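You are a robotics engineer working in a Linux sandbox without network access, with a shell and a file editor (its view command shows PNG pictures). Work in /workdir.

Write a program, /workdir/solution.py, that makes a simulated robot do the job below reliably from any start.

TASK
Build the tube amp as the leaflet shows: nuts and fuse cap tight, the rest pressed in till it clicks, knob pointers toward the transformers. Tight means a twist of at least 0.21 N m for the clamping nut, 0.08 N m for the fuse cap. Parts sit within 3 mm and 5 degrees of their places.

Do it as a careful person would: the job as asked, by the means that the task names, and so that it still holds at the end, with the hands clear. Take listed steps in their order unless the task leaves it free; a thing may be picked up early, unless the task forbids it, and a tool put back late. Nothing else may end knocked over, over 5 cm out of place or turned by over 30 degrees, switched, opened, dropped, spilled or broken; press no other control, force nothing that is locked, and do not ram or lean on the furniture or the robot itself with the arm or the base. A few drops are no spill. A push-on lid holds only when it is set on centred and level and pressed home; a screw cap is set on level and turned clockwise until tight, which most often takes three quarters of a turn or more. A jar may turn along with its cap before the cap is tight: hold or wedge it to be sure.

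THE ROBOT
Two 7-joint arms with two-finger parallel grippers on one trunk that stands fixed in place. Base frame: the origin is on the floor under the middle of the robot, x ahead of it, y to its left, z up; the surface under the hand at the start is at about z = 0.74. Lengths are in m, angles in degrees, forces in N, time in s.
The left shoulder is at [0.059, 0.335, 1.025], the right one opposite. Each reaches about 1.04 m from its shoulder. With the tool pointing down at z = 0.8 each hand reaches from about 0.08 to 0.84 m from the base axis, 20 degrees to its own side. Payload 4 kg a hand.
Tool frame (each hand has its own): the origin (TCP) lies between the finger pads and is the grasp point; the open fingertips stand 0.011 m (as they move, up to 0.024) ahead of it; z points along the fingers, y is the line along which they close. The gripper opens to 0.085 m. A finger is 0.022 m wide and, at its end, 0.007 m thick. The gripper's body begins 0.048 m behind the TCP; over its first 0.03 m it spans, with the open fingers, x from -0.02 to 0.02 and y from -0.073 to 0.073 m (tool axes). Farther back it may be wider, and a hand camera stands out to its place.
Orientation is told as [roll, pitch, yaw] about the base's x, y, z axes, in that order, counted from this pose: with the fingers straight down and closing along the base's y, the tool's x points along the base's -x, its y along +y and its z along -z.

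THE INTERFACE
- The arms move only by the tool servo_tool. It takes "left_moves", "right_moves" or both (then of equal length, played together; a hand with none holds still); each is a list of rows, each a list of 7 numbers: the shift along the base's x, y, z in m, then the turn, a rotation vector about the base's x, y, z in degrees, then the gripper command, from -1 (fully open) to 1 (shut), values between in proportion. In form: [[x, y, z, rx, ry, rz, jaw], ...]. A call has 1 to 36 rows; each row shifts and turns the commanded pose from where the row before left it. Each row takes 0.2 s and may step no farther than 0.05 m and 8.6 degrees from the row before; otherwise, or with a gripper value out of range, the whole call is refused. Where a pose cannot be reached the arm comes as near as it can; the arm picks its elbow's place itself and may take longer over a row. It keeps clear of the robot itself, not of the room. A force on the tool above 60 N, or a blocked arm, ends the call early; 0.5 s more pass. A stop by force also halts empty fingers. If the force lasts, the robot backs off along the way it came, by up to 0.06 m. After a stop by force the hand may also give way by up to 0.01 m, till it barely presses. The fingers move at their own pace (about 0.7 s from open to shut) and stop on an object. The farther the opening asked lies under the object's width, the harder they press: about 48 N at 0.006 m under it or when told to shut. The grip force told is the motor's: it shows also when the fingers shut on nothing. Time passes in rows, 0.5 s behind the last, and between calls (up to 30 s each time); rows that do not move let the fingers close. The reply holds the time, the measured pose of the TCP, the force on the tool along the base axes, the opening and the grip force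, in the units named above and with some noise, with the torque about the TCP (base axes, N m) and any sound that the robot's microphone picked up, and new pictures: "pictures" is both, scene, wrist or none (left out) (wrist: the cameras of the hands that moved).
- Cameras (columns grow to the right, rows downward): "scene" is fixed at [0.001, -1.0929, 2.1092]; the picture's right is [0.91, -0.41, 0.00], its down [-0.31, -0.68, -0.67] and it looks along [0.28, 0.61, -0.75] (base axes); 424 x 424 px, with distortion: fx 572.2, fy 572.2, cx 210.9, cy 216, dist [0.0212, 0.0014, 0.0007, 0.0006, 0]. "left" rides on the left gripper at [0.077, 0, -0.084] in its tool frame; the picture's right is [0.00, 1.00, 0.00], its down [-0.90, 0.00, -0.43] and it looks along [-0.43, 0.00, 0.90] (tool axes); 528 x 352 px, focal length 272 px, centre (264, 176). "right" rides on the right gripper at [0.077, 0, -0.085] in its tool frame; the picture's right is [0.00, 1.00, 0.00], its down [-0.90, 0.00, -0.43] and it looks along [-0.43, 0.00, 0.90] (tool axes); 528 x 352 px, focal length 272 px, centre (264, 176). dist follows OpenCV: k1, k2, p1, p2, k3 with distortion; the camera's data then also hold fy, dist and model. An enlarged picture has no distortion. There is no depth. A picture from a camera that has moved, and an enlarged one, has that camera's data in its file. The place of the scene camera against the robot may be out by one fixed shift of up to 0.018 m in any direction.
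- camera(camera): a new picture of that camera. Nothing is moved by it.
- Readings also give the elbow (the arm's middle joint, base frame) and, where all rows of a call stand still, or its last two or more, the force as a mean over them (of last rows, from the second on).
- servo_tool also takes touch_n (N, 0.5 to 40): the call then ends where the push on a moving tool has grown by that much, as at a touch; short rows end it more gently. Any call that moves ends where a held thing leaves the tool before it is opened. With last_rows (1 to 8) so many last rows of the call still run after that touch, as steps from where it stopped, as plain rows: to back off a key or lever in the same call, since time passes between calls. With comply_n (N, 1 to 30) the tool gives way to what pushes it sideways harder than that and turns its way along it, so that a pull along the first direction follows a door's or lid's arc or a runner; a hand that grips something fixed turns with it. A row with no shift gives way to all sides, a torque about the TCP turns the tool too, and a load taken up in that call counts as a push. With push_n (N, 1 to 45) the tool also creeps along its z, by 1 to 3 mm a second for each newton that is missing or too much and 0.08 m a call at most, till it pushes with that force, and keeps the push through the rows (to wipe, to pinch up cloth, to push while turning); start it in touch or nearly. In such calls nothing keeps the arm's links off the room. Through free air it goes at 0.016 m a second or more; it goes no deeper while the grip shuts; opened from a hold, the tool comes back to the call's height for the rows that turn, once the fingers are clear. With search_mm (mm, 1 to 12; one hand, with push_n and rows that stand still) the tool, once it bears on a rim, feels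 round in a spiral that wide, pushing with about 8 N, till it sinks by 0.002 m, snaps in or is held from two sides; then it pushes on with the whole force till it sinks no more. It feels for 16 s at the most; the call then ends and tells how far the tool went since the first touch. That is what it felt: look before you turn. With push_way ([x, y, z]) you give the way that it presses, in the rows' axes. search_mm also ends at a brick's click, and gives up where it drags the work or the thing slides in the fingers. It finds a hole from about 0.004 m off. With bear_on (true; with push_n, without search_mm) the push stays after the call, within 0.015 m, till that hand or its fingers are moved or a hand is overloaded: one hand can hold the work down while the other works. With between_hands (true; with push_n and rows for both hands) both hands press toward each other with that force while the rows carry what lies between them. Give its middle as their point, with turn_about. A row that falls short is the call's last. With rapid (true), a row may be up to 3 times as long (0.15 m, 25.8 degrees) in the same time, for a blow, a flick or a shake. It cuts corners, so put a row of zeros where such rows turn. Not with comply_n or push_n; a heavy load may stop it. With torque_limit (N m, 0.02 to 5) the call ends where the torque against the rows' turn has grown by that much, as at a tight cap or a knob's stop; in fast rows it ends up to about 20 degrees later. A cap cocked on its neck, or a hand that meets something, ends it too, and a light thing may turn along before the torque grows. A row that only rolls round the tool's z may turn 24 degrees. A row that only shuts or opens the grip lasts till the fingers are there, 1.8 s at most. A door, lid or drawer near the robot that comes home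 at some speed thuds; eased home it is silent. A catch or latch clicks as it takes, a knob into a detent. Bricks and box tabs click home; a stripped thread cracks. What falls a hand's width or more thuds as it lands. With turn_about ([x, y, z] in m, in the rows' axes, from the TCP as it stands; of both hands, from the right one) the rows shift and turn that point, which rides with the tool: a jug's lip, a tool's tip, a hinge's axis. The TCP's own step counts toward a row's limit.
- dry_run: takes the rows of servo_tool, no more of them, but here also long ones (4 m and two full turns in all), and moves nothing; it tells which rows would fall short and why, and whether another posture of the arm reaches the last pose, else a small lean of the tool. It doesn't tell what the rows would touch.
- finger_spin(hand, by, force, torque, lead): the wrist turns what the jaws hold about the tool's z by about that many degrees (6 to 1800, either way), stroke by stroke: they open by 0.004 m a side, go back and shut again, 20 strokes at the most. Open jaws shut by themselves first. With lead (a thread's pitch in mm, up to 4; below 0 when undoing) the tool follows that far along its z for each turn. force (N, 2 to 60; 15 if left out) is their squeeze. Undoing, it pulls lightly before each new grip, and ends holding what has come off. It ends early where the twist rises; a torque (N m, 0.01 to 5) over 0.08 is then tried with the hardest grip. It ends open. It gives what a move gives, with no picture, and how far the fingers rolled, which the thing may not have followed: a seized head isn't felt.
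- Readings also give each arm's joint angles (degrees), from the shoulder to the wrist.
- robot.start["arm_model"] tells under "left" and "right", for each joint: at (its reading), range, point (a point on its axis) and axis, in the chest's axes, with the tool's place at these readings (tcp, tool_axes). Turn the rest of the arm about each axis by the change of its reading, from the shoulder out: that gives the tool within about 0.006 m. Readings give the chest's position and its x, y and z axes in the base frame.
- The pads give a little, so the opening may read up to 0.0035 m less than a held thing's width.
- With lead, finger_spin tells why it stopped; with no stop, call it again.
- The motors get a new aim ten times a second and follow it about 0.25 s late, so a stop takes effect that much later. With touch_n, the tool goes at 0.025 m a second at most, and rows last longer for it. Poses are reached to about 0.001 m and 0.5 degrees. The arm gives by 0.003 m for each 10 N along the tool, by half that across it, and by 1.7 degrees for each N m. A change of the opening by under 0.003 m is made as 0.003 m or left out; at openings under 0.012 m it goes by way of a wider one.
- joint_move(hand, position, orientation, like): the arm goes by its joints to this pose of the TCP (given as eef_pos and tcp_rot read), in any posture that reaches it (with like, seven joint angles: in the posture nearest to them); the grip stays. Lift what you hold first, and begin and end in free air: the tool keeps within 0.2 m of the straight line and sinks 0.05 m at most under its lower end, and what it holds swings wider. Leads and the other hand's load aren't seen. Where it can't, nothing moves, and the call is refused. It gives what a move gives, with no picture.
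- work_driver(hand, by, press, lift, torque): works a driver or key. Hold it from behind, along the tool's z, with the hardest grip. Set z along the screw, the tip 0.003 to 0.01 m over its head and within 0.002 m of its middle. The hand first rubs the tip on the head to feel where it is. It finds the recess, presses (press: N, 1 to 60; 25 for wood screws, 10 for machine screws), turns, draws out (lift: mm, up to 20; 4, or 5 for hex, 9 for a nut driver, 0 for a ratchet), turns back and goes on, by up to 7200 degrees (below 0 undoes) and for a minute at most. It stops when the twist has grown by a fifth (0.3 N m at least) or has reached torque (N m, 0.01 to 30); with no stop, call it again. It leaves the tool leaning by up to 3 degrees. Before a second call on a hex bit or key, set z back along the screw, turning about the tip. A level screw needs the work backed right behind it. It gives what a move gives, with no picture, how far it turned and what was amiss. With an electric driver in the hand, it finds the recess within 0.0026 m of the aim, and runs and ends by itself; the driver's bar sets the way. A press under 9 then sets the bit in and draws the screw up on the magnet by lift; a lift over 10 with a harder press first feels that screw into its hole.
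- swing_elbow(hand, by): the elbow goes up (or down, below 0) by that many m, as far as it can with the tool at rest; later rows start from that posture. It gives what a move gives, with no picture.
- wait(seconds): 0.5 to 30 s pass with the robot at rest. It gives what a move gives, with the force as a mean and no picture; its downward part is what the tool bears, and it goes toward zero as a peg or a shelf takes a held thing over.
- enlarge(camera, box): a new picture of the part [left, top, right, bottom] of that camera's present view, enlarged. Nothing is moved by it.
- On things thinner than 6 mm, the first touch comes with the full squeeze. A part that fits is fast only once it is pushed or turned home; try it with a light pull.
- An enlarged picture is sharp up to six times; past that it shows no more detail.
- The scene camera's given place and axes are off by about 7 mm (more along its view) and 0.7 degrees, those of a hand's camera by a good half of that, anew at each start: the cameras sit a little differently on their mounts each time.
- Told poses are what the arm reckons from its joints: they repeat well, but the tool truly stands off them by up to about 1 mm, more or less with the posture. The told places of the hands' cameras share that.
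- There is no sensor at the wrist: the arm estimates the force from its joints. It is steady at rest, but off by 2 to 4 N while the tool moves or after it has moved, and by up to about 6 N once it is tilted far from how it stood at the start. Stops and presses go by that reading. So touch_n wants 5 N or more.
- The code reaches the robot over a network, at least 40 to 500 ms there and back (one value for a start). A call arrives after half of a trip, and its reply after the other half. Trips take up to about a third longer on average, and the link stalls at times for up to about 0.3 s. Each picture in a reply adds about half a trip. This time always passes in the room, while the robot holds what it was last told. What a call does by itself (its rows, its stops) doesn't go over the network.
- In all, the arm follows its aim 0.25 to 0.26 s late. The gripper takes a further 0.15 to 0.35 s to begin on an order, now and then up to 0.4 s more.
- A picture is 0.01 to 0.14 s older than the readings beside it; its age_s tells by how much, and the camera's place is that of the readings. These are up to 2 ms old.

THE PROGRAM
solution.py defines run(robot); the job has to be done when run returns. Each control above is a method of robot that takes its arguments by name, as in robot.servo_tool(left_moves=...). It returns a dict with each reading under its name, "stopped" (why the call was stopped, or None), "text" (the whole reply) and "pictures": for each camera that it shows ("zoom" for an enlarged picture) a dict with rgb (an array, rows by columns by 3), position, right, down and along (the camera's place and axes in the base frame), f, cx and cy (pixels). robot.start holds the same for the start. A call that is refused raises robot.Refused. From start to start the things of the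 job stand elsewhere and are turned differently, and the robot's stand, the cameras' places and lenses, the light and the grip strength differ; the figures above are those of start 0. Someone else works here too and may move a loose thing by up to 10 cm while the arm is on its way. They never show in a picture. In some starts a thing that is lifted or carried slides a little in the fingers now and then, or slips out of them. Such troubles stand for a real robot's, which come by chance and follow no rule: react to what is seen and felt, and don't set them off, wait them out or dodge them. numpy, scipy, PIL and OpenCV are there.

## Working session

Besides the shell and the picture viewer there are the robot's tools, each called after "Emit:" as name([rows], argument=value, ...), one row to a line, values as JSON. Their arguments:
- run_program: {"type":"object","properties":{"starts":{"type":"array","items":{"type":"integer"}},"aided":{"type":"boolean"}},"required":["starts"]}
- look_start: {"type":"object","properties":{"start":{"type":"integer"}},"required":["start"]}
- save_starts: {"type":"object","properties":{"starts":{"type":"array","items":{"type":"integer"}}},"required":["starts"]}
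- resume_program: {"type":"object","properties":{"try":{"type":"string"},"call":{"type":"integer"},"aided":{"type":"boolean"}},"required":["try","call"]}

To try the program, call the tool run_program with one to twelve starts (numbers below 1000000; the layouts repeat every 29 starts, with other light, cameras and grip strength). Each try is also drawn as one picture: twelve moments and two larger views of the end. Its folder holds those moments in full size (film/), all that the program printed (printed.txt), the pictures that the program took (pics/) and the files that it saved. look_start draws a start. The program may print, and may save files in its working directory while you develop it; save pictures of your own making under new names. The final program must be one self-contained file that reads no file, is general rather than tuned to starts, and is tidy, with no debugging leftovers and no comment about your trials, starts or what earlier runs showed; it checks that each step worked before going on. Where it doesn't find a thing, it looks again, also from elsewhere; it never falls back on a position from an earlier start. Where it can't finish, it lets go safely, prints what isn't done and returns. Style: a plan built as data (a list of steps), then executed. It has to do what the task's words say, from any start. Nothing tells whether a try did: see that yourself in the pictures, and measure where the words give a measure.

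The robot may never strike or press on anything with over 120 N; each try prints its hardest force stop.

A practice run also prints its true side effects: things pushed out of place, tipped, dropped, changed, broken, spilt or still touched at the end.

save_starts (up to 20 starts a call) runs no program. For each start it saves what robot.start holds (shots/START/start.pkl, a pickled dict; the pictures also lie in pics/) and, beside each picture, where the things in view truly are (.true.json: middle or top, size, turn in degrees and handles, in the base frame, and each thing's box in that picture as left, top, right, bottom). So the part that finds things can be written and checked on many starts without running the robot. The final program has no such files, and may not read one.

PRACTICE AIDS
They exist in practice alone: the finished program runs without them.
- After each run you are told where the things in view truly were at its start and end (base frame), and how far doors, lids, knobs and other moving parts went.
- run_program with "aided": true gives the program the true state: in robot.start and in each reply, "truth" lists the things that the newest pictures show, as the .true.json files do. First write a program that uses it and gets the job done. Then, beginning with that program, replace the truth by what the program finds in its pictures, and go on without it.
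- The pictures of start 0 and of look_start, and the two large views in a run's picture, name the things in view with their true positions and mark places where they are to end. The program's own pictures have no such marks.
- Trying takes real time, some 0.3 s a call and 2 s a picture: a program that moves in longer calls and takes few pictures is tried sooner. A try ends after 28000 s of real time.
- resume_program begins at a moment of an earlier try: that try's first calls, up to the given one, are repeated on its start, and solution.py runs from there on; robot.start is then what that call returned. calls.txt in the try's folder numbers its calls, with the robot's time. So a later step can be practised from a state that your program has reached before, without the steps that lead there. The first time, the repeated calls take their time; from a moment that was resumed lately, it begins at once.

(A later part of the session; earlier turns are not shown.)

```bash
cd /workdir && cat src/00_head.py src/10_geometry.py src/20_hand.py src/30_edges.py
```

```text
"""Builds the tube amp as its leaflet shows, with two arms and their hand cameras."""
import base64
import functools
import io
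import itertools
import re
import zlib
from dataclasses import dataclass, field, replace

import cv2
import numpy as np
from scipy import ndimage
from scipy.optimize import least_squares
from scipy.spatial.transform import Rotation
# ---------------------------------------------------------------- geometry

MM = 0.001
X, Y, Z = np.eye(3)


def unit(v):
    v = np.asarray(v, float)
    return v / np.maximum(np.linalg.norm(v, axis=-1, keepdims=True), 1e-12)


def angle(a, b):
    """The angle between two directions, in degrees."""
    return float(np.degrees(np.arccos(np.clip(unit(a) @ unit(b), -1, 1))))


def turn(axis, degrees):
    return cv2.Rodrigues(np.radians(degrees) * unit(axis))[0]


def turn_vector(matrix):
    """A rotation as a vector, in degrees."""
    return Rotation.from_matrix(matrix).as_rotvec(degrees=True)


def axes(z, x=(1, 0.001, 0.002)):
    """A rotation with the given z axis, and its x axis as near to x as can be."""
    z = unit(z)
    x = unit(np.asarray(x, float) - z * (z @ x))
    return np.column_stack([x, np.cross(z, x), z])


class Pose:
    """A rigid placement: outer point = R @ inner point + p."""

    def __init__(self, p=(0, 0, 0), R=np.eye(3)):
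        self.p, self.R = np.array(p, float), np.array(R, float)

    def __matmul__(self, other):
        return Pose(self.outer(other.p), self.R @ other.R)

    def inverse(self):
        return Pose(-self.p @ self.R, self.R.T)

    def outer(self, points):
        return np.asarray(points) @ self.R.T + self.p

    def inner(self, points):
        return (np.asarray(points) - self.p) @ self.R

    def shifted(self, shift):
        return Pose(self.p + shift, self.R)

    def nudged(self, twist):
        """Moved along and about its own axes: a shift in m, then a rotation vector in rad."""
        return self @ Pose(twist[:3], cv2.Rodrigues(np.array(twist[3:6], float))[0])

    def toward(self, other, share):
        spin = np.radians(turn_vector(other.R @ self.R.T)) * share
        return Pose(self.p + (other.p - self.p) * share, cv2.Rodrigues(spin)[0] @ self.R)

    @property
    def z(self):
        return self.R[:, 2]


class Lathe:
    """A solid of revolution about z.

    Its profile, (radius, height) in mm, starts on the axis below and ends on it above.
    A sharp corner is a visible rim; so is a point on a straight run, where the colour changes.
    """
    CELL, BORDER = 0.2 * MM, 0.012

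    def __init__(self, *profile):
        self.profile = np.array(profile, float) * MM
        self.radius = self.profile[:, 0].max()
        self.bottom, self.top = self.profile[:, 1].min(), self.profile[:, 1].max()
        self.middle = Z * (self.bottom + self.top) / 2
        self.reach = np.hypot(self.radius, (self.top - self.bottom) / 2)
        runs = unit(np.diff(self.profile, axis=0))
        self.normals = runs[:, ::-1] * [1, -1]
        bends = (runs[:-1] * runs[1:]).sum(1)
        self.is_rim = (bends < 0.75) | (bends > 0.99999)
        self.origin = np.array([-self.radius, self.bottom]) - self.BORDER
        self.size = np.array([2 * self.radius, self.top - self.bottom]) + 2 * self.BORDER
        solid = np.zeros((self.size[::-1] / self.CELL).astype(int) + 2, np.uint8)
        section = np.vstack([self.profile, self.profile[::-1] * [-1, 1]])
        cv2.fillPoly(solid, [np.rint((section - self.origin) / self.CELL).astype(np.int32)], 1)
        outside, inside = (cv2.distanceTransform(m, cv2.DIST_L2, 0) for m in (1 - solid, solid))
        self.depths = (outside - np.maximum(inside - 1, 0)) * self.CELL

    def distance(self, points):
        """Signed distance to the surface, below zero inside."""
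        r = np.hypot(points[..., 0], points[..., 1]) - self.origin[0]
        z = points[..., 2] - self.origin[1]
        near_r, near_z = np.minimum(r, self.size[0]), np.clip(z, 0, self.size[1])
        cell = ((near_z / self.CELL + 0.5).astype(int), (near_r / self.CELL + 0.5).astype(int))
        return self.depths[cell] + np.hypot(r - near_r, z - near_z)

    def hides(self, points, eye):
        """Which of the points the solid hides from eye."""
        rays = unit(eye - points)
        nearest = ((self.middle - points) * rays).sum(1)
        first = np.maximum(nearest - self.reach, 0.7 * MM)
        last = np.maximum(nearest + self.reach, first)
        steps = first[:, None] + (last - first)[:, None] * np.linspace(0, 1, 24) ** 1.5
        return self.distance(points[:, None] + rays[:, None] * steps[..., None]).min(1) < -0.15 * MM

    def outline(self, eye, step):
        """Points on the rims and contours as seen from eye, with the direction of the edge."""
        points, tangents = [], []
        away, bearing = np.hypot(eye[0], eye[1]), np.arctan2(eye[1], eye[0])
        level = self.profile[:-1, 0] * self.normals[:, 0]
        level = level - self.normals[:, 1] * (eye[2] - self.profile[:-1, 1])
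        for k, (r, z) in enumerate(self.profile[1:-1]):
            phi = np.linspace(0, 2 * np.pi, max(10, int(2 * np.pi * r / step)), endpoint=False)
            if not self.is_rim[k]:
                facing = np.outer(self.normals[k:k + 2, 0], away * np.cos(phi - bearing))
                facing = facing > level[k:k + 2, None]
                phi = phi[facing[0] != facing[1]]
            c, s = np.cos(phi), np.sin(phi)
            points.append(np.column_stack([r * c, r * s, z + 0 * c]))
            tangents.append(np.column_stack([-s, c, 0 * c]))
        for k, (a, b) in enumerate(zip(self.profile, self.profile[1:])):
            count = int(round(np.linalg.norm(b - a) / step))
            if count and abs(level[k]) < self.normals[k, 0] * away:
                r, z = (a + np.outer((np.arange(count) + 0.5) / count, b - a)).T
                for side in (-1, 1):
                    phi = bearing + side * np.arccos(level[k] / (self.normals[k, 0] * away))
                    out = np.array([np.cos(phi), np.sin(phi), 0])
                    points.append(np.outer(r, out) + np.outer(z, Z))
                    along = unit(out * (b - a)[0] + Z * (b - a)[1])
                    tangents.append(np.tile(along, (count, 1)))
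        return np.vstack(points), np.vstack(tangents)


class Glass(Lathe):
    """A solid of revolution that can be seen through."""

    def hides(self, points, eye):
        return np.zeros(len(points), bool)


class Box:
    """A block between two corners, given in mm."""

    def __init__(self, low, high):
        low, high = np.array(low, float) * MM, np.array(high, float) * MM
        self.middle, self.half = (low + high) / 2, abs(high - low) / 2
        self.reach = np.linalg.norm(self.half)

    def distance(self, points):
        beyond = abs(points - self.middle) - self.half
        return np.linalg.norm(np.maximum(beyond, 0), axis=-1) + np.minimum(beyond.max(-1), 0)

    def hides(self, points, eye):
        rays = eye - points + 1e-9
        walls = [(self.middle + side * (self.half - 0.1 * MM) - points) / rays for side in (-1, 1)]
        enters, leaves = np.minimum(*walls).max(1), np.maximum(*walls).min(1)
        return (enters < leaves) & (leaves > 0) & (enters < 1)

    def outline(self, eye, step):
        points, tangents = [], []
        for k, a, b in itertools.product(range(3), (-1, 1), (-1, 1)):
            count = min(int(2 * self.half[k] / step), 30)
            along = np.outer((np.arange(count) + 0.5) / max(count, 1) * 2 - 1, np.eye(3)[k])
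            points.append(self.middle + (along + np.roll([0, a, b], k)) * self.half)
            tangents.append(np.tile(np.eye(3)[k], (count, 1)))
        return np.vstack(points), np.vstack(tangents)


class Ball:
    """A sphere about the origin."""

    def __init__(self, radius):
        self.middle, self.reach = np.zeros(3), radius

    def distance(self, points):
        return np.linalg.norm(points, axis=-1) - self.reach


class Group:
    """Several solids, each with its pose."""

    def __init__(self, members):
        self.members = []
        for shape, pose in members:
            inner = shape.members if isinstance(shape, Group) else [(shape, Pose())]
            self.members += [(solid, pose @ offset) for solid, offset in inner]
        self.middles = np.array([pose.outer(shape.middle) for shape, pose in self.members])
        self.reaches = np.array([shape.reach for shape, _ in self.members])
        self.middle = self.middles.mean(0)
        self.reach = (np.linalg.norm(self.middles - self.middle, axis=1) + self.reaches).max()

    def distance(self, points, limit=0.03):
        """As for a single solid, but no more than limit, which may differ from point to point."""
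        flat = points.reshape(-1, 3)
        result = np.broadcast_to(limit, points.shape[:-1]).astype(float).ravel()
        apart = np.sqrt(abs((flat ** 2).sum(1) - 2 * self.middles @ flat.T
                            + (self.middles ** 2).sum(1)[:, None]))
        near = apart < self.reaches[:, None] + result
        for k in np.flatnonzero(near.any(1)):
            shape, pose = self.members[k]
            which = np.flatnonzero(near[k])
            result[which] = np.minimum(result[which], shape.distance(pose.inner(flat[which])))
        return result.reshape(points.shape[:-1])

    def hides(self, points, eye):
        hidden = np.zeros(len(points), bool)
        aside = ((self.middles - eye) ** 2).sum(1) - (unit(points - eye) @ (self.middles - eye).T) ** 2
        near = aside < self.reaches ** 2
        for k in np.flatnonzero(near.any(0)):
            shape, pose = self.members[k]
            which = np.flatnonzero(near[:, k] & ~hidden)
            hidden[which] = shape.hides(pose.inner(points[which]), pose.inner(eye))
        return hidden

    def outline(self, eye, step):
        points, tangents = [], []
        for shape, pose in self.members:
            own, along = shape.outline(pose.inner(eye), step)
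            points.append(pose.outer(own))
            tangents.append(along @ pose.R.T)
        return np.vstack(points), np.vstack(tangents)
# ---------------------------------------------------------------- the hand

FULL_OPENING = 0.085
PAD_LENGTH, PAD_HALF_WIDTH = 0.0375, 0.011
DOWN = np.diag([-1.0, 1.0, -1.0])       # the tool's axes at no roll, pitch or yaw
CAMERA = Pose([0.076, 0, -0.0845], axes([-0.43, 0, 0.903], Y))
PICTURE, FOCAL = np.array([528, 352]), 272


def fingertip(opening):
    """How far the fingertips stand ahead of the TCP: they swing forward as they close."""
    return np.sqrt(0.0571 ** 2 - (0.0376 - (FULL_OPENING - opening) / 2) ** 2) - 0.032


def finger_poses(opening):
    """The two fingers in the tool frame: origin at the tip of the pad's face, y outward."""
    return [Pose([0, side * opening / 2, fingertip(opening)], np.diag([side, side, 1]))
            for side in (1, -1)]


FINGER_BLOCKS = [Box((-11.3, 0, -39), (11.3, 8.5, 0.3)), Box((-12, 6, -40), (12, 14, -12)),
                 Box((-20, 0, -100), (20, 32, -38))]


def hand_shadow(opening):
    """The parts of the hand that come into its own camera's view."""
    return Group((block, pose) for pose in finger_poses(opening) for block in FINGER_BLOCKS)


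def balls(xs, ys, zs, radius):
    """Balls at all combinations of these coordinates, as rows of x, y, z and radius; given in mm."""
    return np.array(list(itertools.product(xs, ys, zs, [radius]))) * MM


def carried(spheres, pose):
    return np.column_stack([pose.outer(spheres[:, :3]), spheres[:, 3]])


FINGER_BALLS = np.vstack([
    balls(np.linspace(-11, 11, 7), [0, 7], [0], 0), balls([-7.5, 0, 7.5], [3.6], [-5, -12, -20, -30], 3.6),
    balls([-3, 3], [8.5], [-11, -20, -30], 5), balls([-7, 7], [9, 18], [-46], 8),
    balls([-7, 7], [25], [-52], 9)])
BODY_BALLS = np.vstack([
    balls([0], [0], [-68], 20), balls([0], [-22, 22], [-80], 21), balls([-8, 8], [-56, 56], [-72], 14),
    balls([0], [0], [-122, -160, -200, -240], 44), balls([0], [0], [-280, -310], 58),
    balls([-42], [0], [-100], 28), balls([52], [0], [-115], 16), balls([79], [0], [-99], 25),
    balls([60], [-30, 0, 30], [-153], 28)])


@functools.lru_cache(maxsize=None)
def hand_balls(opening):
    """The room that the hand takes up, in the tool frame."""
    return np.vstack([carried(FINGER_BALLS, pose) for pose in finger_poses(opening)] + [BODY_BALLS])


def clearance(obstacles, spheres, limit=0.03):
    """The gap between balls and a Group, up to limit; one for each set along the leading axes."""
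    radii = spheres[..., 3]
    return np.minimum((obstacles.distance(spheres[..., :3], limit + radii) - radii).min(-1), limit)
# ---------------------------------------------------------------- fitting outlines to pictures

class Picture:
    """A picture from a hand camera, with the state of that hand."""

    def __init__(self, data, side, tool, opening, mount, target=None):
        self.rgb, self.side, self.tool, self.opening = data["rgb"], side, tool, opening
        self.target = target
        self.f, self.centre = data["f"], np.array([data["cx"], data["cy"]]) - 0.5
        u, _, v = np.linalg.svd(np.column_stack([data["right"], data["down"], data["along"]]))
        self.told = Pose(data["position"], u @ v)
        self.eye = self.told @ mount
        self.cover = Group([(hand_shadow(opening), tool)])

    def pixels(self, points):
        local = self.eye.inner(points)
        return local[..., :2] / np.maximum(local[..., 2:], 1e-4) * self.f + self.centre

    def shows(self, points, border=3):
        at = self.pixels(points)
        inside = ((at > border) & (at < PICTURE - 1 - border)).all(1)
        return inside & ~self.cover.hides(points, self.eye.p)

    def mask(self):
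        cells = np.moveaxis(np.mgrid[:PICTURE[0] // 8 + 2, :PICTURE[1] // 8 + 2], 0, -1) * 8 - 4
        rays = np.dstack([(cells - self.centre) / self.f, np.ones(cells.shape[:2])])
        return self.shows(self.eye.outer(0.3 * rays.reshape(-1, 3))).reshape(cells.shape[:2])

    def unmasked(self, points):
        """As shows(), but coarser, and quick for any number of points."""
        at = np.clip(self.pixels(points) / 8 + 1, 0, np.array(self.mask.shape) - 1).astype(int)
        return self.mask[at[..., 0], at[..., 1]]

    def colours(self, points, blur):
        """The colours where a grid of points appears, blurred by so many pixels."""
        image = self.rgb.astype(np.float32)
        if blur > 0.5:
            image = cv2.GaussianBlur(image, (0, 0), blur)
        at = self.pixels(points).astype(np.float32).reshape(len(points), -1, 2)
        colours = cv2.remap(image, at, None, cv2.INTER_LINEAR, borderMode=cv2.BORDER_REPLICATE)
        return colours.reshape(points.shape)


class Trace:
    """The edges that a picture shows on both sides of an expected outline."""
    SAMPLES = 21

    def __init__(self, picture, points, tangents, reach):
        across = np.cross(unit(points - picture.eye.p), tangents)
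        usable = (np.linalg.norm(across, axis=1) > 0.3) & picture.shows(points)
        self.points, self.across = points[usable], unit(across[usable])
        self.offsets = self.strengths = np.zeros((0, self.SAMPLES - 4))
        self.pixel = 0.0
        if not usable.any():
            return
        self.pixel = np.median(picture.eye.inner(self.points)[:, 2]) / picture.f
        step = max(reach / (self.SAMPLES // 2 - 2), 0.5 * self.pixel)
        offsets = (np.arange(self.SAMPLES) - self.SAMPLES // 2) * step
        along = np.array([-1, 0, 1]) * max(0.6 * MM, self.pixel)
        grid = (self.points[:, None, None] + self.across[:, None, None] * offsets[:, None, None]
                + tangents[usable][:, None, None] * along[:, None])
        colours = picture.colours(grid, max(0.6 * step, 0.12 * MM) / self.pixel).mean(2)
        rise = np.linalg.norm(colours[:, 2:] - colours[:, :-2], axis=2)
        before, here, after = rise[:, :-2], rise[:, 1:-1], rise[:, 2:]
        peak = (here > before) & (here >= after)
        fraction = (after - before) / np.maximum(2 * (2 * here - before - after), 1e-6)
        self.offsets = offsets[2:-2] + step * fraction * peak
        contrast = here / (colours[:, 2:-2].mean(2) + 40) * max(1, 0.8 * self.pixel / step)
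        self.strengths = peak * contrast ** 2 / (contrast ** 2 + 0.1 * contrast + 0.008)

    def rows(self, frame):
        """How far each point moves across the outline as the frame is nudged."""
        moment = np.cross(self.points - frame.p, self.across)
        return np.hstack([self.across @ frame.R, moment @ frame.R])

    def support(self, within=0.4 * MM):
        """For each point, how clear an edge lies on it."""
        width = max(within, 0.7 * self.pixel)
        return (self.strengths * np.exp(-0.5 * (self.offsets / width) ** 2)).max(1)


def trace_solid(picture, solid, pose, reach, around=None):
    """Traces the visible outline of a solid; around holds whatever else may hide it."""
    eye = pose.inner(picture.eye.p)
    points, tangents = solid.outline(eye, np.clip(solid.reach / 14, 1.0 * MM, 3 * MM))
    seen = ~solid.hides(points, eye)
    points, tangents = pose.outer(points[seen]), tangents[seen] @ pose.R.T
    if around is not None:
        seen = ~around.hides(points, picture.eye.p)
        points, tangents = points[seen], tangents[seen]
    return Trace(picture, points, tangents, reach)


def best_guess(rows, offsets, strengths, spreads, reach):
    """A random search for the change that lays the outline on the most edges."""
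    grid = np.linspace(-1.25, 1.25, 41) * reach
    width = reach / 8
    table = (strengths[..., None] * np.exp(-0.5 * ((offsets[..., None] - grid) / width) ** 2)).max(1)
    random = np.random.default_rng(0)
    effect = np.abs(rows).max(0) + 1e-9
    mean, shape = np.zeros(len(spreads)), np.diag(np.minimum(spreads, 0.5 * reach / effect))
    for _ in range(5):
        guesses = mean + random.standard_normal((240, len(shape))) @ shape
        cells = np.clip(np.rint((guesses @ rows.T - grid[0]) / (grid[1] - grid[0])), 0, 40)
        scores = table[np.arange(len(rows)), cells.astype(int)].sum(1)
        scores -= 0.004 * len(rows) * ((guesses / spreads) ** 2).sum(1)
        best = guesses[np.argsort(-scores)[:16]]
        mean = best[:6].mean(0)
        shape = (best - mean) / 3.5
    return mean


def settle(rows, offsets, strengths, spreads, drift, widths, change):
    """Least squares that draws each point to the edges near it.

    drift is how far the unknowns already stand from their expected values, spreads how far they may.
    Returns their change and its covariance.
    """
    for width in widths:
        misses = offsets - (rows @ change)[:, None]
        pulls = strengths * np.exp(-0.5 * (misses / width) ** 2)
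        total = pulls.sum(1) + 1e-9
        targets = (pulls * offsets).sum(1) / total
        weights = total / (total + 0.25) / (2 * width) ** 2
        normal = (rows.T * weights) @ rows + np.diag(spreads ** -2.0)
        change = np.linalg.solve(normal, rows.T @ (weights * targets) - drift / spreads ** 2)
    return change, np.linalg.inv(normal)


@dataclass
class Fit:
    pose: Pose
    support: float
    points: int
    doubt: np.ndarray


def fit_solid(solid, pose, pictures, spreads, reach=4 * MM, around=None, wobble=0.25 * MM):
    """Refines a solid's pose in several pictures.

    spreads tells how far it may be off along (mm) and about (degrees) its own axes;
    wobble is the error in each picture's own place.
    """
    spreads = np.array(spreads, float) * np.repeat([MM, np.radians(1)], 3)
    spreads = np.concatenate([spreads, np.full(2 * len(pictures), wobble)])
    drift = np.zeros(len(spreads))
    for stage, span in enumerate(np.maximum([reach, reach / 2, reach / 4, 0], 1.2 * MM)):
        traces = [trace_solid(picture, solid, pose, span, around) for picture in pictures]
        own = np.repeat(np.eye(len(pictures)), [len(t.points) for t in traces], axis=0)
        if len(own) < 12:
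            return Fit(pose, 0.0, len(own), spreads[:6])
        sideways = np.vstack([t.across @ p.eye.R[:, :2] for t, p in zip(traces, pictures)])
        sideways = (own[:, :, None] * sideways[:, None]).reshape(len(own), -1)
        rows = np.hstack([np.vstack([t.rows(pose) for t in traces]), sideways])
        offsets = np.vstack([t.offsets for t in traces]) - (sideways @ drift[6:])[:, None]
        strengths = np.vstack([t.strengths for t in traces])
        change = np.zeros(len(spreads))
        if stage == 0:
            change[:6] = best_guess(rows[:, :6], offsets, strengths, spreads[:6], span)
        finest = max(0.25 * MM, 0.5 * min(t.pixel for t in traces if t.pixel))
        widths = np.geomspace(max(span / 4, 1.5 * finest), max(span / 10, finest), 6)
        change, covariance = settle(rows, offsets, strengths, spreads, drift, widths, change)
        pose, drift = pose.nudged(change), drift + change
    misses = (offsets - (rows @ change)[:, None]) / (1.5 * finest)
    support = (strengths * np.exp(-0.5 * misses ** 2)).max(1).mean()
    return Fit(pose, float(support), len(rows), np.sqrt(np.diag(covariance)[:6]))
```

```bash
cd /workdir && cat src/40_parts.py src/50_arm.py
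```

```text
# ---------------------------------------------------------------- the parts and the bench

def solids(*shapes):
    return Group((shape, Pose()) for shape in shapes)


def cylinder(radius, low, high, make=Lathe):
    return make((0, low), (radius, low), (radius, high), (0, high))


def place(x, y, z=0.0):
    """A pose at a point given in mm."""
    return Pose(np.array([x, y, z]) * MM)


@dataclass(eq=False)
class Kind:
    """A kind of part. Its frame lies in its middle, with z up when it is mounted."""
    name: str
    widths: tuple           # across the faces that the fingers take, in mm: along y, then along x
    waist: tuple            # from where to where along z those faces run, in mm
    body: object
    look: object = None     # what a camera sees of it, where that is not its body
    symmetry: int = 0       # how many turns about z look alike; 0 for a round part

    def __post_init__(self):
        self.look = self.look or self.body
        points = self.body.outline(X, 6 * MM)[0]
        self.skin = np.column_stack([points, np.zeros(len(points))])
        self.bottom, self.top = points[:, 2].min(), points[:, 2].max()


TRANSFORMER = Kind("ring transformer", (53.6,), (-8.8, 8.8), Lathe(
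    (8.7, 0), (8.7, -10.3), (10.8, -13.2), (22.8, -13.2), (26.8, -8.8), (26.8, -5), (26.8, 5),
    (26.8, 8.8), (22.8, 13.2), (10.8, 13.2), (8.7, 10.3), (8.7, 0)))
FUSE = Kind("fuse", (6,), (-16, 16), Lathe((0, -16), (3, -16), (3, -10.2), (3, 10.2), (3, 16), (0, 16)))
NUT = Kind("clamping nut", (29.4,), (-7.9, 6.9), Lathe(
    (3.1, 0), (3.1, -7.9), (13.4, -7.9), (13.4, -3.8), (14.7, -2.6), (14.7, 6.9), (13.9, 7.9),
    (3.1, 7.9), (3.1, 0)))
CAP = Kind("fuse cap", (24.6,), (-12.9, 11), Lathe(
    (0, 6), (6.9, 6), (6.9, -12.9), (12.3, -12.9), (12.3, 11), (10.8, 13), (0, 13)))
CAPACITOR = Kind("can capacitor", (27.8,), (-23, 23), Lathe(
    (0, -24), (12.9, -24), (13.9, -23.2), (13.9, -10.4), (13.9, 23.1), (12.9, 23.9), (11.4, 23.9),
    (0, 23.9)))
JEWEL = Kind("lamp jewel", (15.8,), (-8, 2.4), Lathe(
    (0, 0.5), (4.3, 0.5), (4.3, -8), (7.9, -8), (7.9, 2.4), (6.6, 5.5), (4.3, 7.5), (0, 8.2)))
LINK_PIN = Lathe((0, -13.8), (1.4, -13.2), (2, -11.8), (2, -2), (0, -2))
LINK = Kind("bridging link", (30, 12), (-3, 14.7), Group(
    [(Box((-5.9, -14.5, -2.8), (5.9, 14.5, 14.7)), Pose())]
    + [(LINK_PIN, place(0, y)) for y in (-9.5, 9.5)]), symmetry=2)
KNOB_BODY = Lathe((0, 2), (3.1, 2), (3.1, -9.9), (13.6, -9.9), (13.6, 7.7), (11.7, 10), (0, 10))
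POINTER = Box((0.2, -1.15, 9.5), (11.7, 1.15, 10.1))
KNOB = Kind("pointer knob", (27.2,), (-9.9, 7.7), KNOB_BODY, solids(KNOB_BODY, POINTER), symmetry=1)
SMALL_TUBE = Kind(
    "small tube", (20.6,), (-20, 18),
    Lathe((0, -27), (6, -27), (6, -20), (10.3, -20), (10.3, 18), (5.3, 25.2), (0, 27)),
    solids(Glass((5, -19.4), (10.1, -19.4), (10.1, 18), (8, 22.2), (5.4, 25), (0, 27.2)),
           Lathe((0, -8.3), (7.5, -8.2), (6.2, -7.8), (6.2, 10.2), (7.5, 10.6), (0, 10.7)),
           Lathe((0, 18), (10, 18), (5.3, 25.1), (0, 25.2)), cylinder(5.7, -26.3, -19.9, Glass)))
SHIELD = Kind("tube shield", (27.6,), (-29, 29), Lathe(
    (5, 28.4), (12.6, 28.4), (12.6, -29.3), (13.8, -29.3), (13.8, 29.3), (5, 29.3), (5, 28.4)))
POWER_TUBE = Kind(
    "power tube", (29,), (-31, 31),
    Lathe((0, -41.5), (9.3, -41.5), (9.3, -31.5), (14.9, -31.5), (14.9, -14.7), (14.5, -14),
          (14.5, 31.3), (10.7, 38.6), (4.2, 41.4), (0, 41.6)),
    solids(Glass((14.4, -14.5), (14.4, 31.3), (10.7, 38.6), (4.2, 41.4), (0, 41.7)),
           cylinder(14.8, -31.4, -14.6), cylinder(8.7, -40.8, -31.6, Glass),
           Lathe((0, -5), (11, -4.9), (8.7, -4.5), (8.7, 24.4), (11, 24.8), (0, 24.9)),
           Lathe((0, 31.3), (14.2, 31.3), (10.7, 38.5), (0, 38.6))))
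RECTIFIER = Kind(
    "rectifier tube", (38.2,), (2, 19),
    Lathe((0, -48), (9.3, -48), (9.3, -38), (14.9, -38), (14.9, -21.3), (14.1, -20.5), (19.1, 10.5),
          (15.8, 26.8), (9.8, 45), (4.4, 47.8), (0, 48)),
    solids(Glass((14, -21), (19.1, 10.5), (15.8, 26.8), (9.8, 45), (4.4, 47.8), (0, 48.1)),
           cylinder(14.8, -38.1, -21.3), cylinder(8.7, -47.4, -38.2, Glass),
           Lathe((0, -2.5), (11.9, -2.4), (9.4, -2), (9.4, 22), (11.9, 22.4), (0, 22.5)),
           Lathe((0, 37), (10, 37), (6.7, 45.3), (0, 45.4))))
KINDS = [TRANSFORMER, FUSE, NUT, CAP, CAPACITOR, JEWEL, LINK, KNOB, SMALL_TUBE, SHIELD, POWER_TUBE,
         RECTIFIER]
REVERSIBLE = [TRANSFORMER, FUSE]        # alike at both ends
DOMED = [JEWEL, SMALL_TUBE, POWER_TUBE, RECTIFIER]
SLENDER = [FUSE, CAPACITOR, LINK, SMALL_TUBE, SHIELD, POWER_TUBE, RECTIFIER]


def socket(radius, height, bore, disc):
    return Lathe((0, -0.6), (radius, -0.1), (radius, height), (bore, height), (bore, -0.3),
                 (disc, -0.3), (0, -0.3))


def pair(x, y):
    return [place(x, y), place(x, -y)]


# The chassis frame lies in the middle of its top plate: x toward the transformers, y to the left.
STUDS, CAN_RINGS, OCTALS = pair(50, 105), pair(56, 45), pair(-4, 66)
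NOVALS, SHAFTS = pair(-56, 47), pair(-54, 112)
HOLDER, MIDDLE_OCTAL, LAMP_POST, LINK_JACK = place(60, 0), place(-2, 0), place(-60, 0), place(-6, -116)
CHASSIS = Group(
    [(shape, pose) for shape, poses in [
        (Lathe((0, 0), (8.2, 0), (8.2, 11.7), (2.9, 16.3), (2.9, 36.6), (0, 36.6)), STUDS),
        (socket(17.2, 9.8, 15.4, 10.3), CAN_RINGS),
        (socket(16.3, 10.4, 11.1, 7.1), OCTALS + [MIDDLE_OCTAL]),
        (socket(10.9, 6.9, 6.6, 4.7), NOVALS),
        (Lathe((0, 0), (6.8, 0), (6.8, 16.9), (3.4, 16.9), (3.4, 1), (0, 1)), [HOLDER]),
        (cylinder(2.9, 0, 11.6), SHAFTS),
        (cylinder(4.2, 0, 7.2), [LAMP_POST]),
        (Box((-7.3, -16.8, 0), (7.3, 16.8, 11.6)), [LINK_JACK]),
        (cylinder(2.3, 11.5, 11.7), [LINK_JACK @ hole for hole in pair(0, 9.5)]),
        (Box((-82, -136.9, -2), (82, 136.9, 0)), [Pose()]),
        (Box((-89.4, -144.2, -45), (89.4, 144.2, -2)), [Pose()])] for pose in poses])
MAT_LEVEL, TABLE_LEVEL = -48 * MM, -60 * MM
FLOORS = solids(Box((-190, -360, -60), (130, 360, -48)), Box((-240, -900, -100), (600, 900, -60)))
FITTINGS = solids(                                          # racks and cleats on the mat
    Box((0, 174.6, -48), (30, 349.2, -36.3)), Box((69, 174.6, -48), (111, 349.2, -36.3)),
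    Box((3, -250, -48), (27, -200, -36.3)),
    Box((-103, -45, -48), (103, 45, -40)), Box((-30, -158, -48), (30, 158, -40)))
SURROUNDINGS = solids(                                      # the walls, a cloth, other work
    Box((-900, 575, -100), (600, 700, 1200)), Box((440, -900, -100), (600, 700, 1200)),
    Box((30, -510, -60), (200, -380, -15)), Box((-240, -900, -60), (440, -560, 100)))

# The leaflet's frame lies in the middle of its lower edge, with z up the sheet and x into it.
LEAFLET_LEAN = turn(Y, 30)
LEAFLET = Box((0, -210, 5), (1, 210, 302))
LEAFLET_LINES = solids(LEAFLET, *(Box((0, y, z), (0.1, y + 100.5, z + 87))
                                  for y in (-201, -100.5, 0, 100.5) for z in (12, 99, 186)))
LEAFLET_STAND = Box((0, -213, 0), (120, 213, 305))


# ---------------------------------------------------------------- the plan

@dataclass
class Step:
    """One part to mount. Heights are in mm above the plate."""
    kind: Kind
    socket: Pose
    action: str             # lay, press or screw
    height: float           # of the mounted part's underside
    rim: float              # of the edge on which it may catch on its way there
    peak: float = 0.0       # of anything taller that it has to pass over
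    torque: float = 0.0     # that counts as tight, in N m
    slack: float = 0.0      # how far above its seat the fingers may have to let go

    @property
    def seat(self):
        return self.socket.shifted(Z * (self.height * MM - self.kind.bottom))


PLAN = [
    Step(FUSE, HOLDER, "lay", 0, 16.9),
    *(Step(TRANSFORMER, stud, "lay", 0, 11.7, peak=36.6) for stud in STUDS),
    Step(CAP, HOLDER, "screw", 10.1, 16.9, peak=32, torque=0.08),
    *(Step(NUT, stud, "screw", 26.1, 36.6, torque=0.21) for stud in STUDS),
    *(Step(CAPACITOR, ring, "press", 0, 9.8) for ring in CAN_RINGS),
    Step(JEWEL, LAMP_POST, "press", 0, 7.2, slack=3.5),
    Step(LINK, LINK_JACK, "press", 0.8, 11.6),
    *(Step(KNOB, shaft, "press", 2.1, 11.6) for shaft in SHAFTS),
    *(Step(SMALL_TUBE, noval, "press", 1, 6.9) for noval in NOVALS),
    *(Step(SHIELD, noval, "press", 0, 6.9, peak=55) for noval in NOVALS),
    *(Step(POWER_TUBE, octal, "press", 1.2, 10.4) for octal in OCTALS),
    Step(RECTIFIER, MIDDLE_OCTAL, "press", 0.9, 10.4),
]
# ---------------------------------------------------------------- the arms

JOINT_LIMITS = np.array([175, 126, 175, 145, 175, 117, 175])
UPPER_ARM, FOREARM, WRIST_TO_TCP, LINK_RADIUS = 0.4208, 0.3143, 0.3095, 0.07
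SWIVELS = np.arange(-90, 91, 10)        # the elbow's way round, from straight up to the outside
JOINT_GIVE, TOOL_GIVE = 1.05e-3, 0.3 * MM       # in rad per N m, and in m per N
STILL = np.zeros(6)
HALF_TURN = np.diag([-1.0, -1.0, 1.0])


def euler_zyz(matrices, sign):
    """The z-y-z angles of each rotation, with that sign for the middle one."""
    m = matrices * sign
    return np.degrees([np.arctan2(m[:, 1, 2], m[:, 0, 2]),
                       np.arccos(np.clip(matrices[:, 2, 2], -1, 1)) * sign,
                       np.arctan2(m[:, 2, 1], -m[:, 2, 0])]).T


class Linkage:
    """An arm's kinematics, good to about a centimetre: enough to choose postures by."""

    def __init__(self, shoulder, sign):
        self.shoulder, self.sign = shoulder, sign
        self.signs = np.array([-sign, 1, sign, 1, sign, 1, sign])

    def links(self, postures):
        """The elbow, the wrist and the tool's axes at each posture."""
        angles = np.radians(postures * self.signs)
        upper = Rotation.from_euler("ZYZ", angles[:, :3]).as_matrix()
        fore = upper @ Rotation.from_rotvec(np.outer(angles[:, 3], Y)).as_matrix()
        tool = fore @ Rotation.from_euler("ZYZ", angles[:, 4:]).as_matrix() @ HALF_TURN
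        elbow = self.shoulder + UPPER_ARM * upper[:, :, 2]
        return elbow, elbow + FOREARM * fore[:, :, 2], tool

    def tools(self, postures):
        _, wrists, tools = self.links(postures)
        return [Pose(wrist + WRIST_TO_TCP * tool[:, 2], tool) for wrist, tool in zip(wrists, tools)]

    def balls(self, postures):
        """The room that the upper arm and the forearm take up at each posture."""
        elbow, wrist, _ = self.links(postures)
        points = [self.shoulder + (elbow - self.shoulder) * k for k in (0.5, 0.75, 1)]
        points += [elbow + (wrist - elbow) * k for k in (0.25, 0.5, 0.75, 1)]
        return np.dstack([np.stack(points, 1), np.full((len(elbow), len(points)), LINK_RADIUS)])

    def postures(self, tool):
        """Joint angles for a tool pose, at each swivel, twice over; None if it is out of reach."""
        span = tool.p - WRIST_TO_TCP * tool.z - self.shoulder
        length = np.linalg.norm(span)
        if not 0.25 < length < UPPER_ARM + FOREARM - 0.006:
            return None
        up, outward, ahead = axes(span, Z).T
        along = (UPPER_ARM ** 2 - FOREARM ** 2 + length ** 2) / (2 * length)
        swivel = np.radians(SWIVELS)[:, None]
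        aside = np.cos(swivel) * up - np.sin(swivel) * outward * self.sign
        upper = (along * ahead + np.sqrt(UPPER_ARM ** 2 - along ** 2) * aside) / UPPER_ARM
        fore = (span - UPPER_ARM * upper) / FOREARM
        hinge = unit(np.cross(upper, fore))
        upper_axes, fore_axes = (np.stack([np.cross(hinge, z), hinge, z], 2) for z in (upper, fore))
        bend = np.full((len(SWIVELS), 1), angle(upper[0], fore[0]))
        wrist = euler_zyz(fore_axes.transpose(0, 2, 1) @ tool.R @ HALF_TURN, 1)
        branches = [np.hstack([euler_zyz(upper_axes, sign), bend, wrist]) for sign in (1, -1)]
        return np.vstack(branches) * self.signs

    @staticmethod
    def strain(postures):
        """A cost for each posture from postures(): near a limit, stretched, or with the elbow down."""
        margin = (JOINT_LIMITS - abs(postures)).min(1)
        cost = np.maximum(25 - margin, 0) ** 2 / 150 + np.maximum(30 - postures[:, 3], 0) / 10
        cost += np.tile((SWIVELS - 10) / 60, 2) ** 2 + np.maximum(15 - postures[:, 5], 0) / 20
        return np.where(margin > 4, cost, np.inf)

    def give(self, posture):
        """How the tool yields to one newton along each base axis: a shift in m, a turn in rad."""
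        here, *moved = self.tools(posture + np.eye(8, 7, -1))
        rates = np.array([[*np.degrees(tool.p - here.p), *turn_vector(tool.R @ here.R.T)] for tool in moved])
        return JOINT_GIVE * rates.T @ rates[:, :3] + TOOL_GIVE * np.eye(6, 3)


class Trouble(Exception):
    """Something did not go as it should."""


class Refusal(Trouble):
    """The robot would not make a move."""


class Arm:
    """One arm, with its gripper and its camera."""

    def __init__(self, robot, side):
        self.robot, self.side = robot, side
        self.sign = 1 if side == "left" else -1
        chest = np.array(robot.start["chest position"])
        self.linkage = Linkage(chest + [0.06, 0.33 * self.sign, 0], self.sign)
        self.mount = Pose()         # where the camera truly sits against its told place
        self.chassis = None         # where this arm sees the chassis
        self.jaw = -1.0
        self.load = None            # the part in the fingers, with its pose in the tool frame
        self.load_width = 0.0
        self.clicks = 0             # the parts heard to click home, less those heard to pop out
        self.read(robot.start)
        self.aim = self.tool

    def listen(self, reply):
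        sounds = "".join(re.findall("heard:.*", reply["text"]))
        self.clicks += sounds.count("snap") - sounds.count("pop")

    def read(self, reply, may_stop=False):
        turned = Rotation.from_euler("xyz", reply[self.side + "_tcp_rot"], degrees=True)
        self.tool = Pose(reply[self.side + "_eef_pos"], turned.as_matrix() @ DOWN)
        self.joints = np.array(reply[self.side + "_joint angles"])
        self.opening = reply[self.side + "_width"]
        self.force = np.array(reply[self.side + "_force"])
        self.stopped = reply["stopped"]
        self.listen(reply)
        if self.stopped:
            self.aim = self.tool
        if self.load and self.opening < self.load_width - 3.5 * MM:
            self.load = None
            raise Trouble("it slipped out of the fingers")
        if self.stopped and (not may_stop or "passed its limit" in self.stopped):
            raise Trouble(self.stopped)

    def balls(self):
        """The room that the hand and its load take up, in the tool frame."""
        spheres = hand_balls(round(self.opening, 3))
        if self.load is None:
            return spheres
        return np.vstack([spheres, carried(self.load.kind.skin, self.load.pose)])

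    def rows(self, rows, **options):
        """Runs rows of shifts and turns; tells whether they ran out, or one of the options ended them."""
        rows = [[*map(float, row), self.jaw] for row in rows]
        for first in range(0, len(rows), 36):
            moves = {self.side + "_moves": rows[first:first + 36]}
            self.read(self.robot.servo_tool(**moves, **options), may_stop=bool(options))
            if self.stopped:
                return False
        return True

    def slide(self, goal, step=0.02, rest=0, **options):
        """Moves the tool straight to goal and lets it rest for so many rows."""
        change = np.concatenate([goal.p - self.aim.p, turn_vector(goal.R @ self.aim.R.T)])
        count = int(max(np.linalg.norm(change[:3]) / step, np.linalg.norm(change[3:]) / 7)) + 1
        self.aim = goal
        return self.rows([change / count] * count + [STILL] * rest, **options)

    def lower(self, goal, beyond=3 * MM):
        """Goes down to goal, or that much farther, till it touches; it starts at rest above it."""
        aside = (self.aim.p - self.tool.p) * [1, 1, 0]
        self.slide(goal.shifted(aside - beyond * Z), 0.004, rest=2, touch_n=7)

    def swing(self, goal, posture):
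        """Moves by the joints."""
        angles = Rotation.from_matrix(goal.R @ DOWN).as_euler("xyz", degrees=True)
        try:
            reply = self.robot.joint_move(hand=self.side, position=goal.p.tolist(),
                                          orientation=angles.tolist(), like=posture.tolist())
        except self.robot.Refused as reason:
            raise Refusal(f"the {self.side} arm cannot go there: {reason}") from None
        self.aim = goal
        self.read(reply)

    def grip(self, opening):
        self.jaw = float(np.clip(1 - 2 * opening / FULL_OPENING, -1, 1))
        self.rows([STILL])

    def rest(self):
        self.read(self.robot.wait(seconds=0.5))

    def press(self, force, floor):
        """Bears straight down, harder and harder, till a click, that force or the height floor."""
        start, free, clicks = self.aim, self.force[2], self.clicks
        give, push = self.linkage.give(self.joints)[:, 2], 0

        def bear(newtons, rest):
            place = np.append(start.p[:2], self.tool.p[2]) - give[:3] * newtons
            self.slide(Pose(place, cv2.Rodrigues(-give[3:] * newtons)[0] @ start.R), 0.004, rest)

        for _ in range(10):
            push, before = min(push + 12, force), self.tool.p[2]
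            bear(push, 2)
            push = max(push - (before - self.tool.p[2]) / give[2], self.force[2] - free - 3)
            if self.clicks > clicks or push > force - 1.5 or self.tool.p[2] < floor:
                break
        bear(0, 1)

    def search(self):
        """Feels round for the hole under the held part, then takes off the push that is left."""
        free, attitude = self.force, self.aim.R
        self.rows([STILL] * 5, push_n=10, search_mm=4, push_way=[0, 0, -1])
        for _ in range(6):
            felt = self.force - free
            if np.linalg.norm(felt) < 3.5:
                break
            ease = self.linkage.give(self.joints)[:3] @ felt
            self.rows([np.append(ease / 3, [0, 0, 0])] * 3 + [STILL] * 2)
        self.aim = Pose(self.tool.p, self.aim.R)
        self.slide(Pose(self.tool.p, attitude), rest=1)

    def screw(self, torque):
        """Turns what is between the fingers clockwise for a while; tells whether it took that torque."""
        self.read(self.robot.finger_spin(hand=self.side, by=1440, force=25, torque=torque, lead=1), True)
        self.aim, self.jaw = self.tool, 1 - 2 * self.opening / FULL_OPENING
        return "rose to the torque" in (self.stopped or "")

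    def sees(self, target, radius=0.0):
        """Whether a level disc round target is in the camera's view, clear of the fingers."""
        points = self.tool.inner(target + radius * np.array([X, Y, -X, -Y]))
        local = (CAMERA @ self.mount).inner(points)
        inside = (FOCAL * abs(local[:, :2]) < PICTURE / 2 * local[:, 2:]).all()
        return inside and not hand_shadow(self.opening).hides(points, CAMERA.p).any()

    def photo(self, target=None, span=None):
        """A picture; with a target, enlarged so that its height takes in span there."""
        if target is None:
            reply, name = self.robot.camera(camera=self.side), self.side
        else:
            local = (self.tool @ CAMERA @ self.mount).inner(target)
            half = np.clip(FOCAL * span / 2 / local[2] / PICTURE[1], 1 / 12, 0.5) * PICTURE
            centre = np.clip(PICTURE / 2 + FOCAL * local[:2] / local[2], half, PICTURE - half)
            box = np.rint([*(centre - half), *(centre + half)]).astype(int).tolist()
            reply, name = self.robot.enlarge(camera=self.side, box=box), "zoom"
        self.listen(reply)
        return Picture(reply["pictures"][name], self.side, self.tool, self.opening, self.mount, target)
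```

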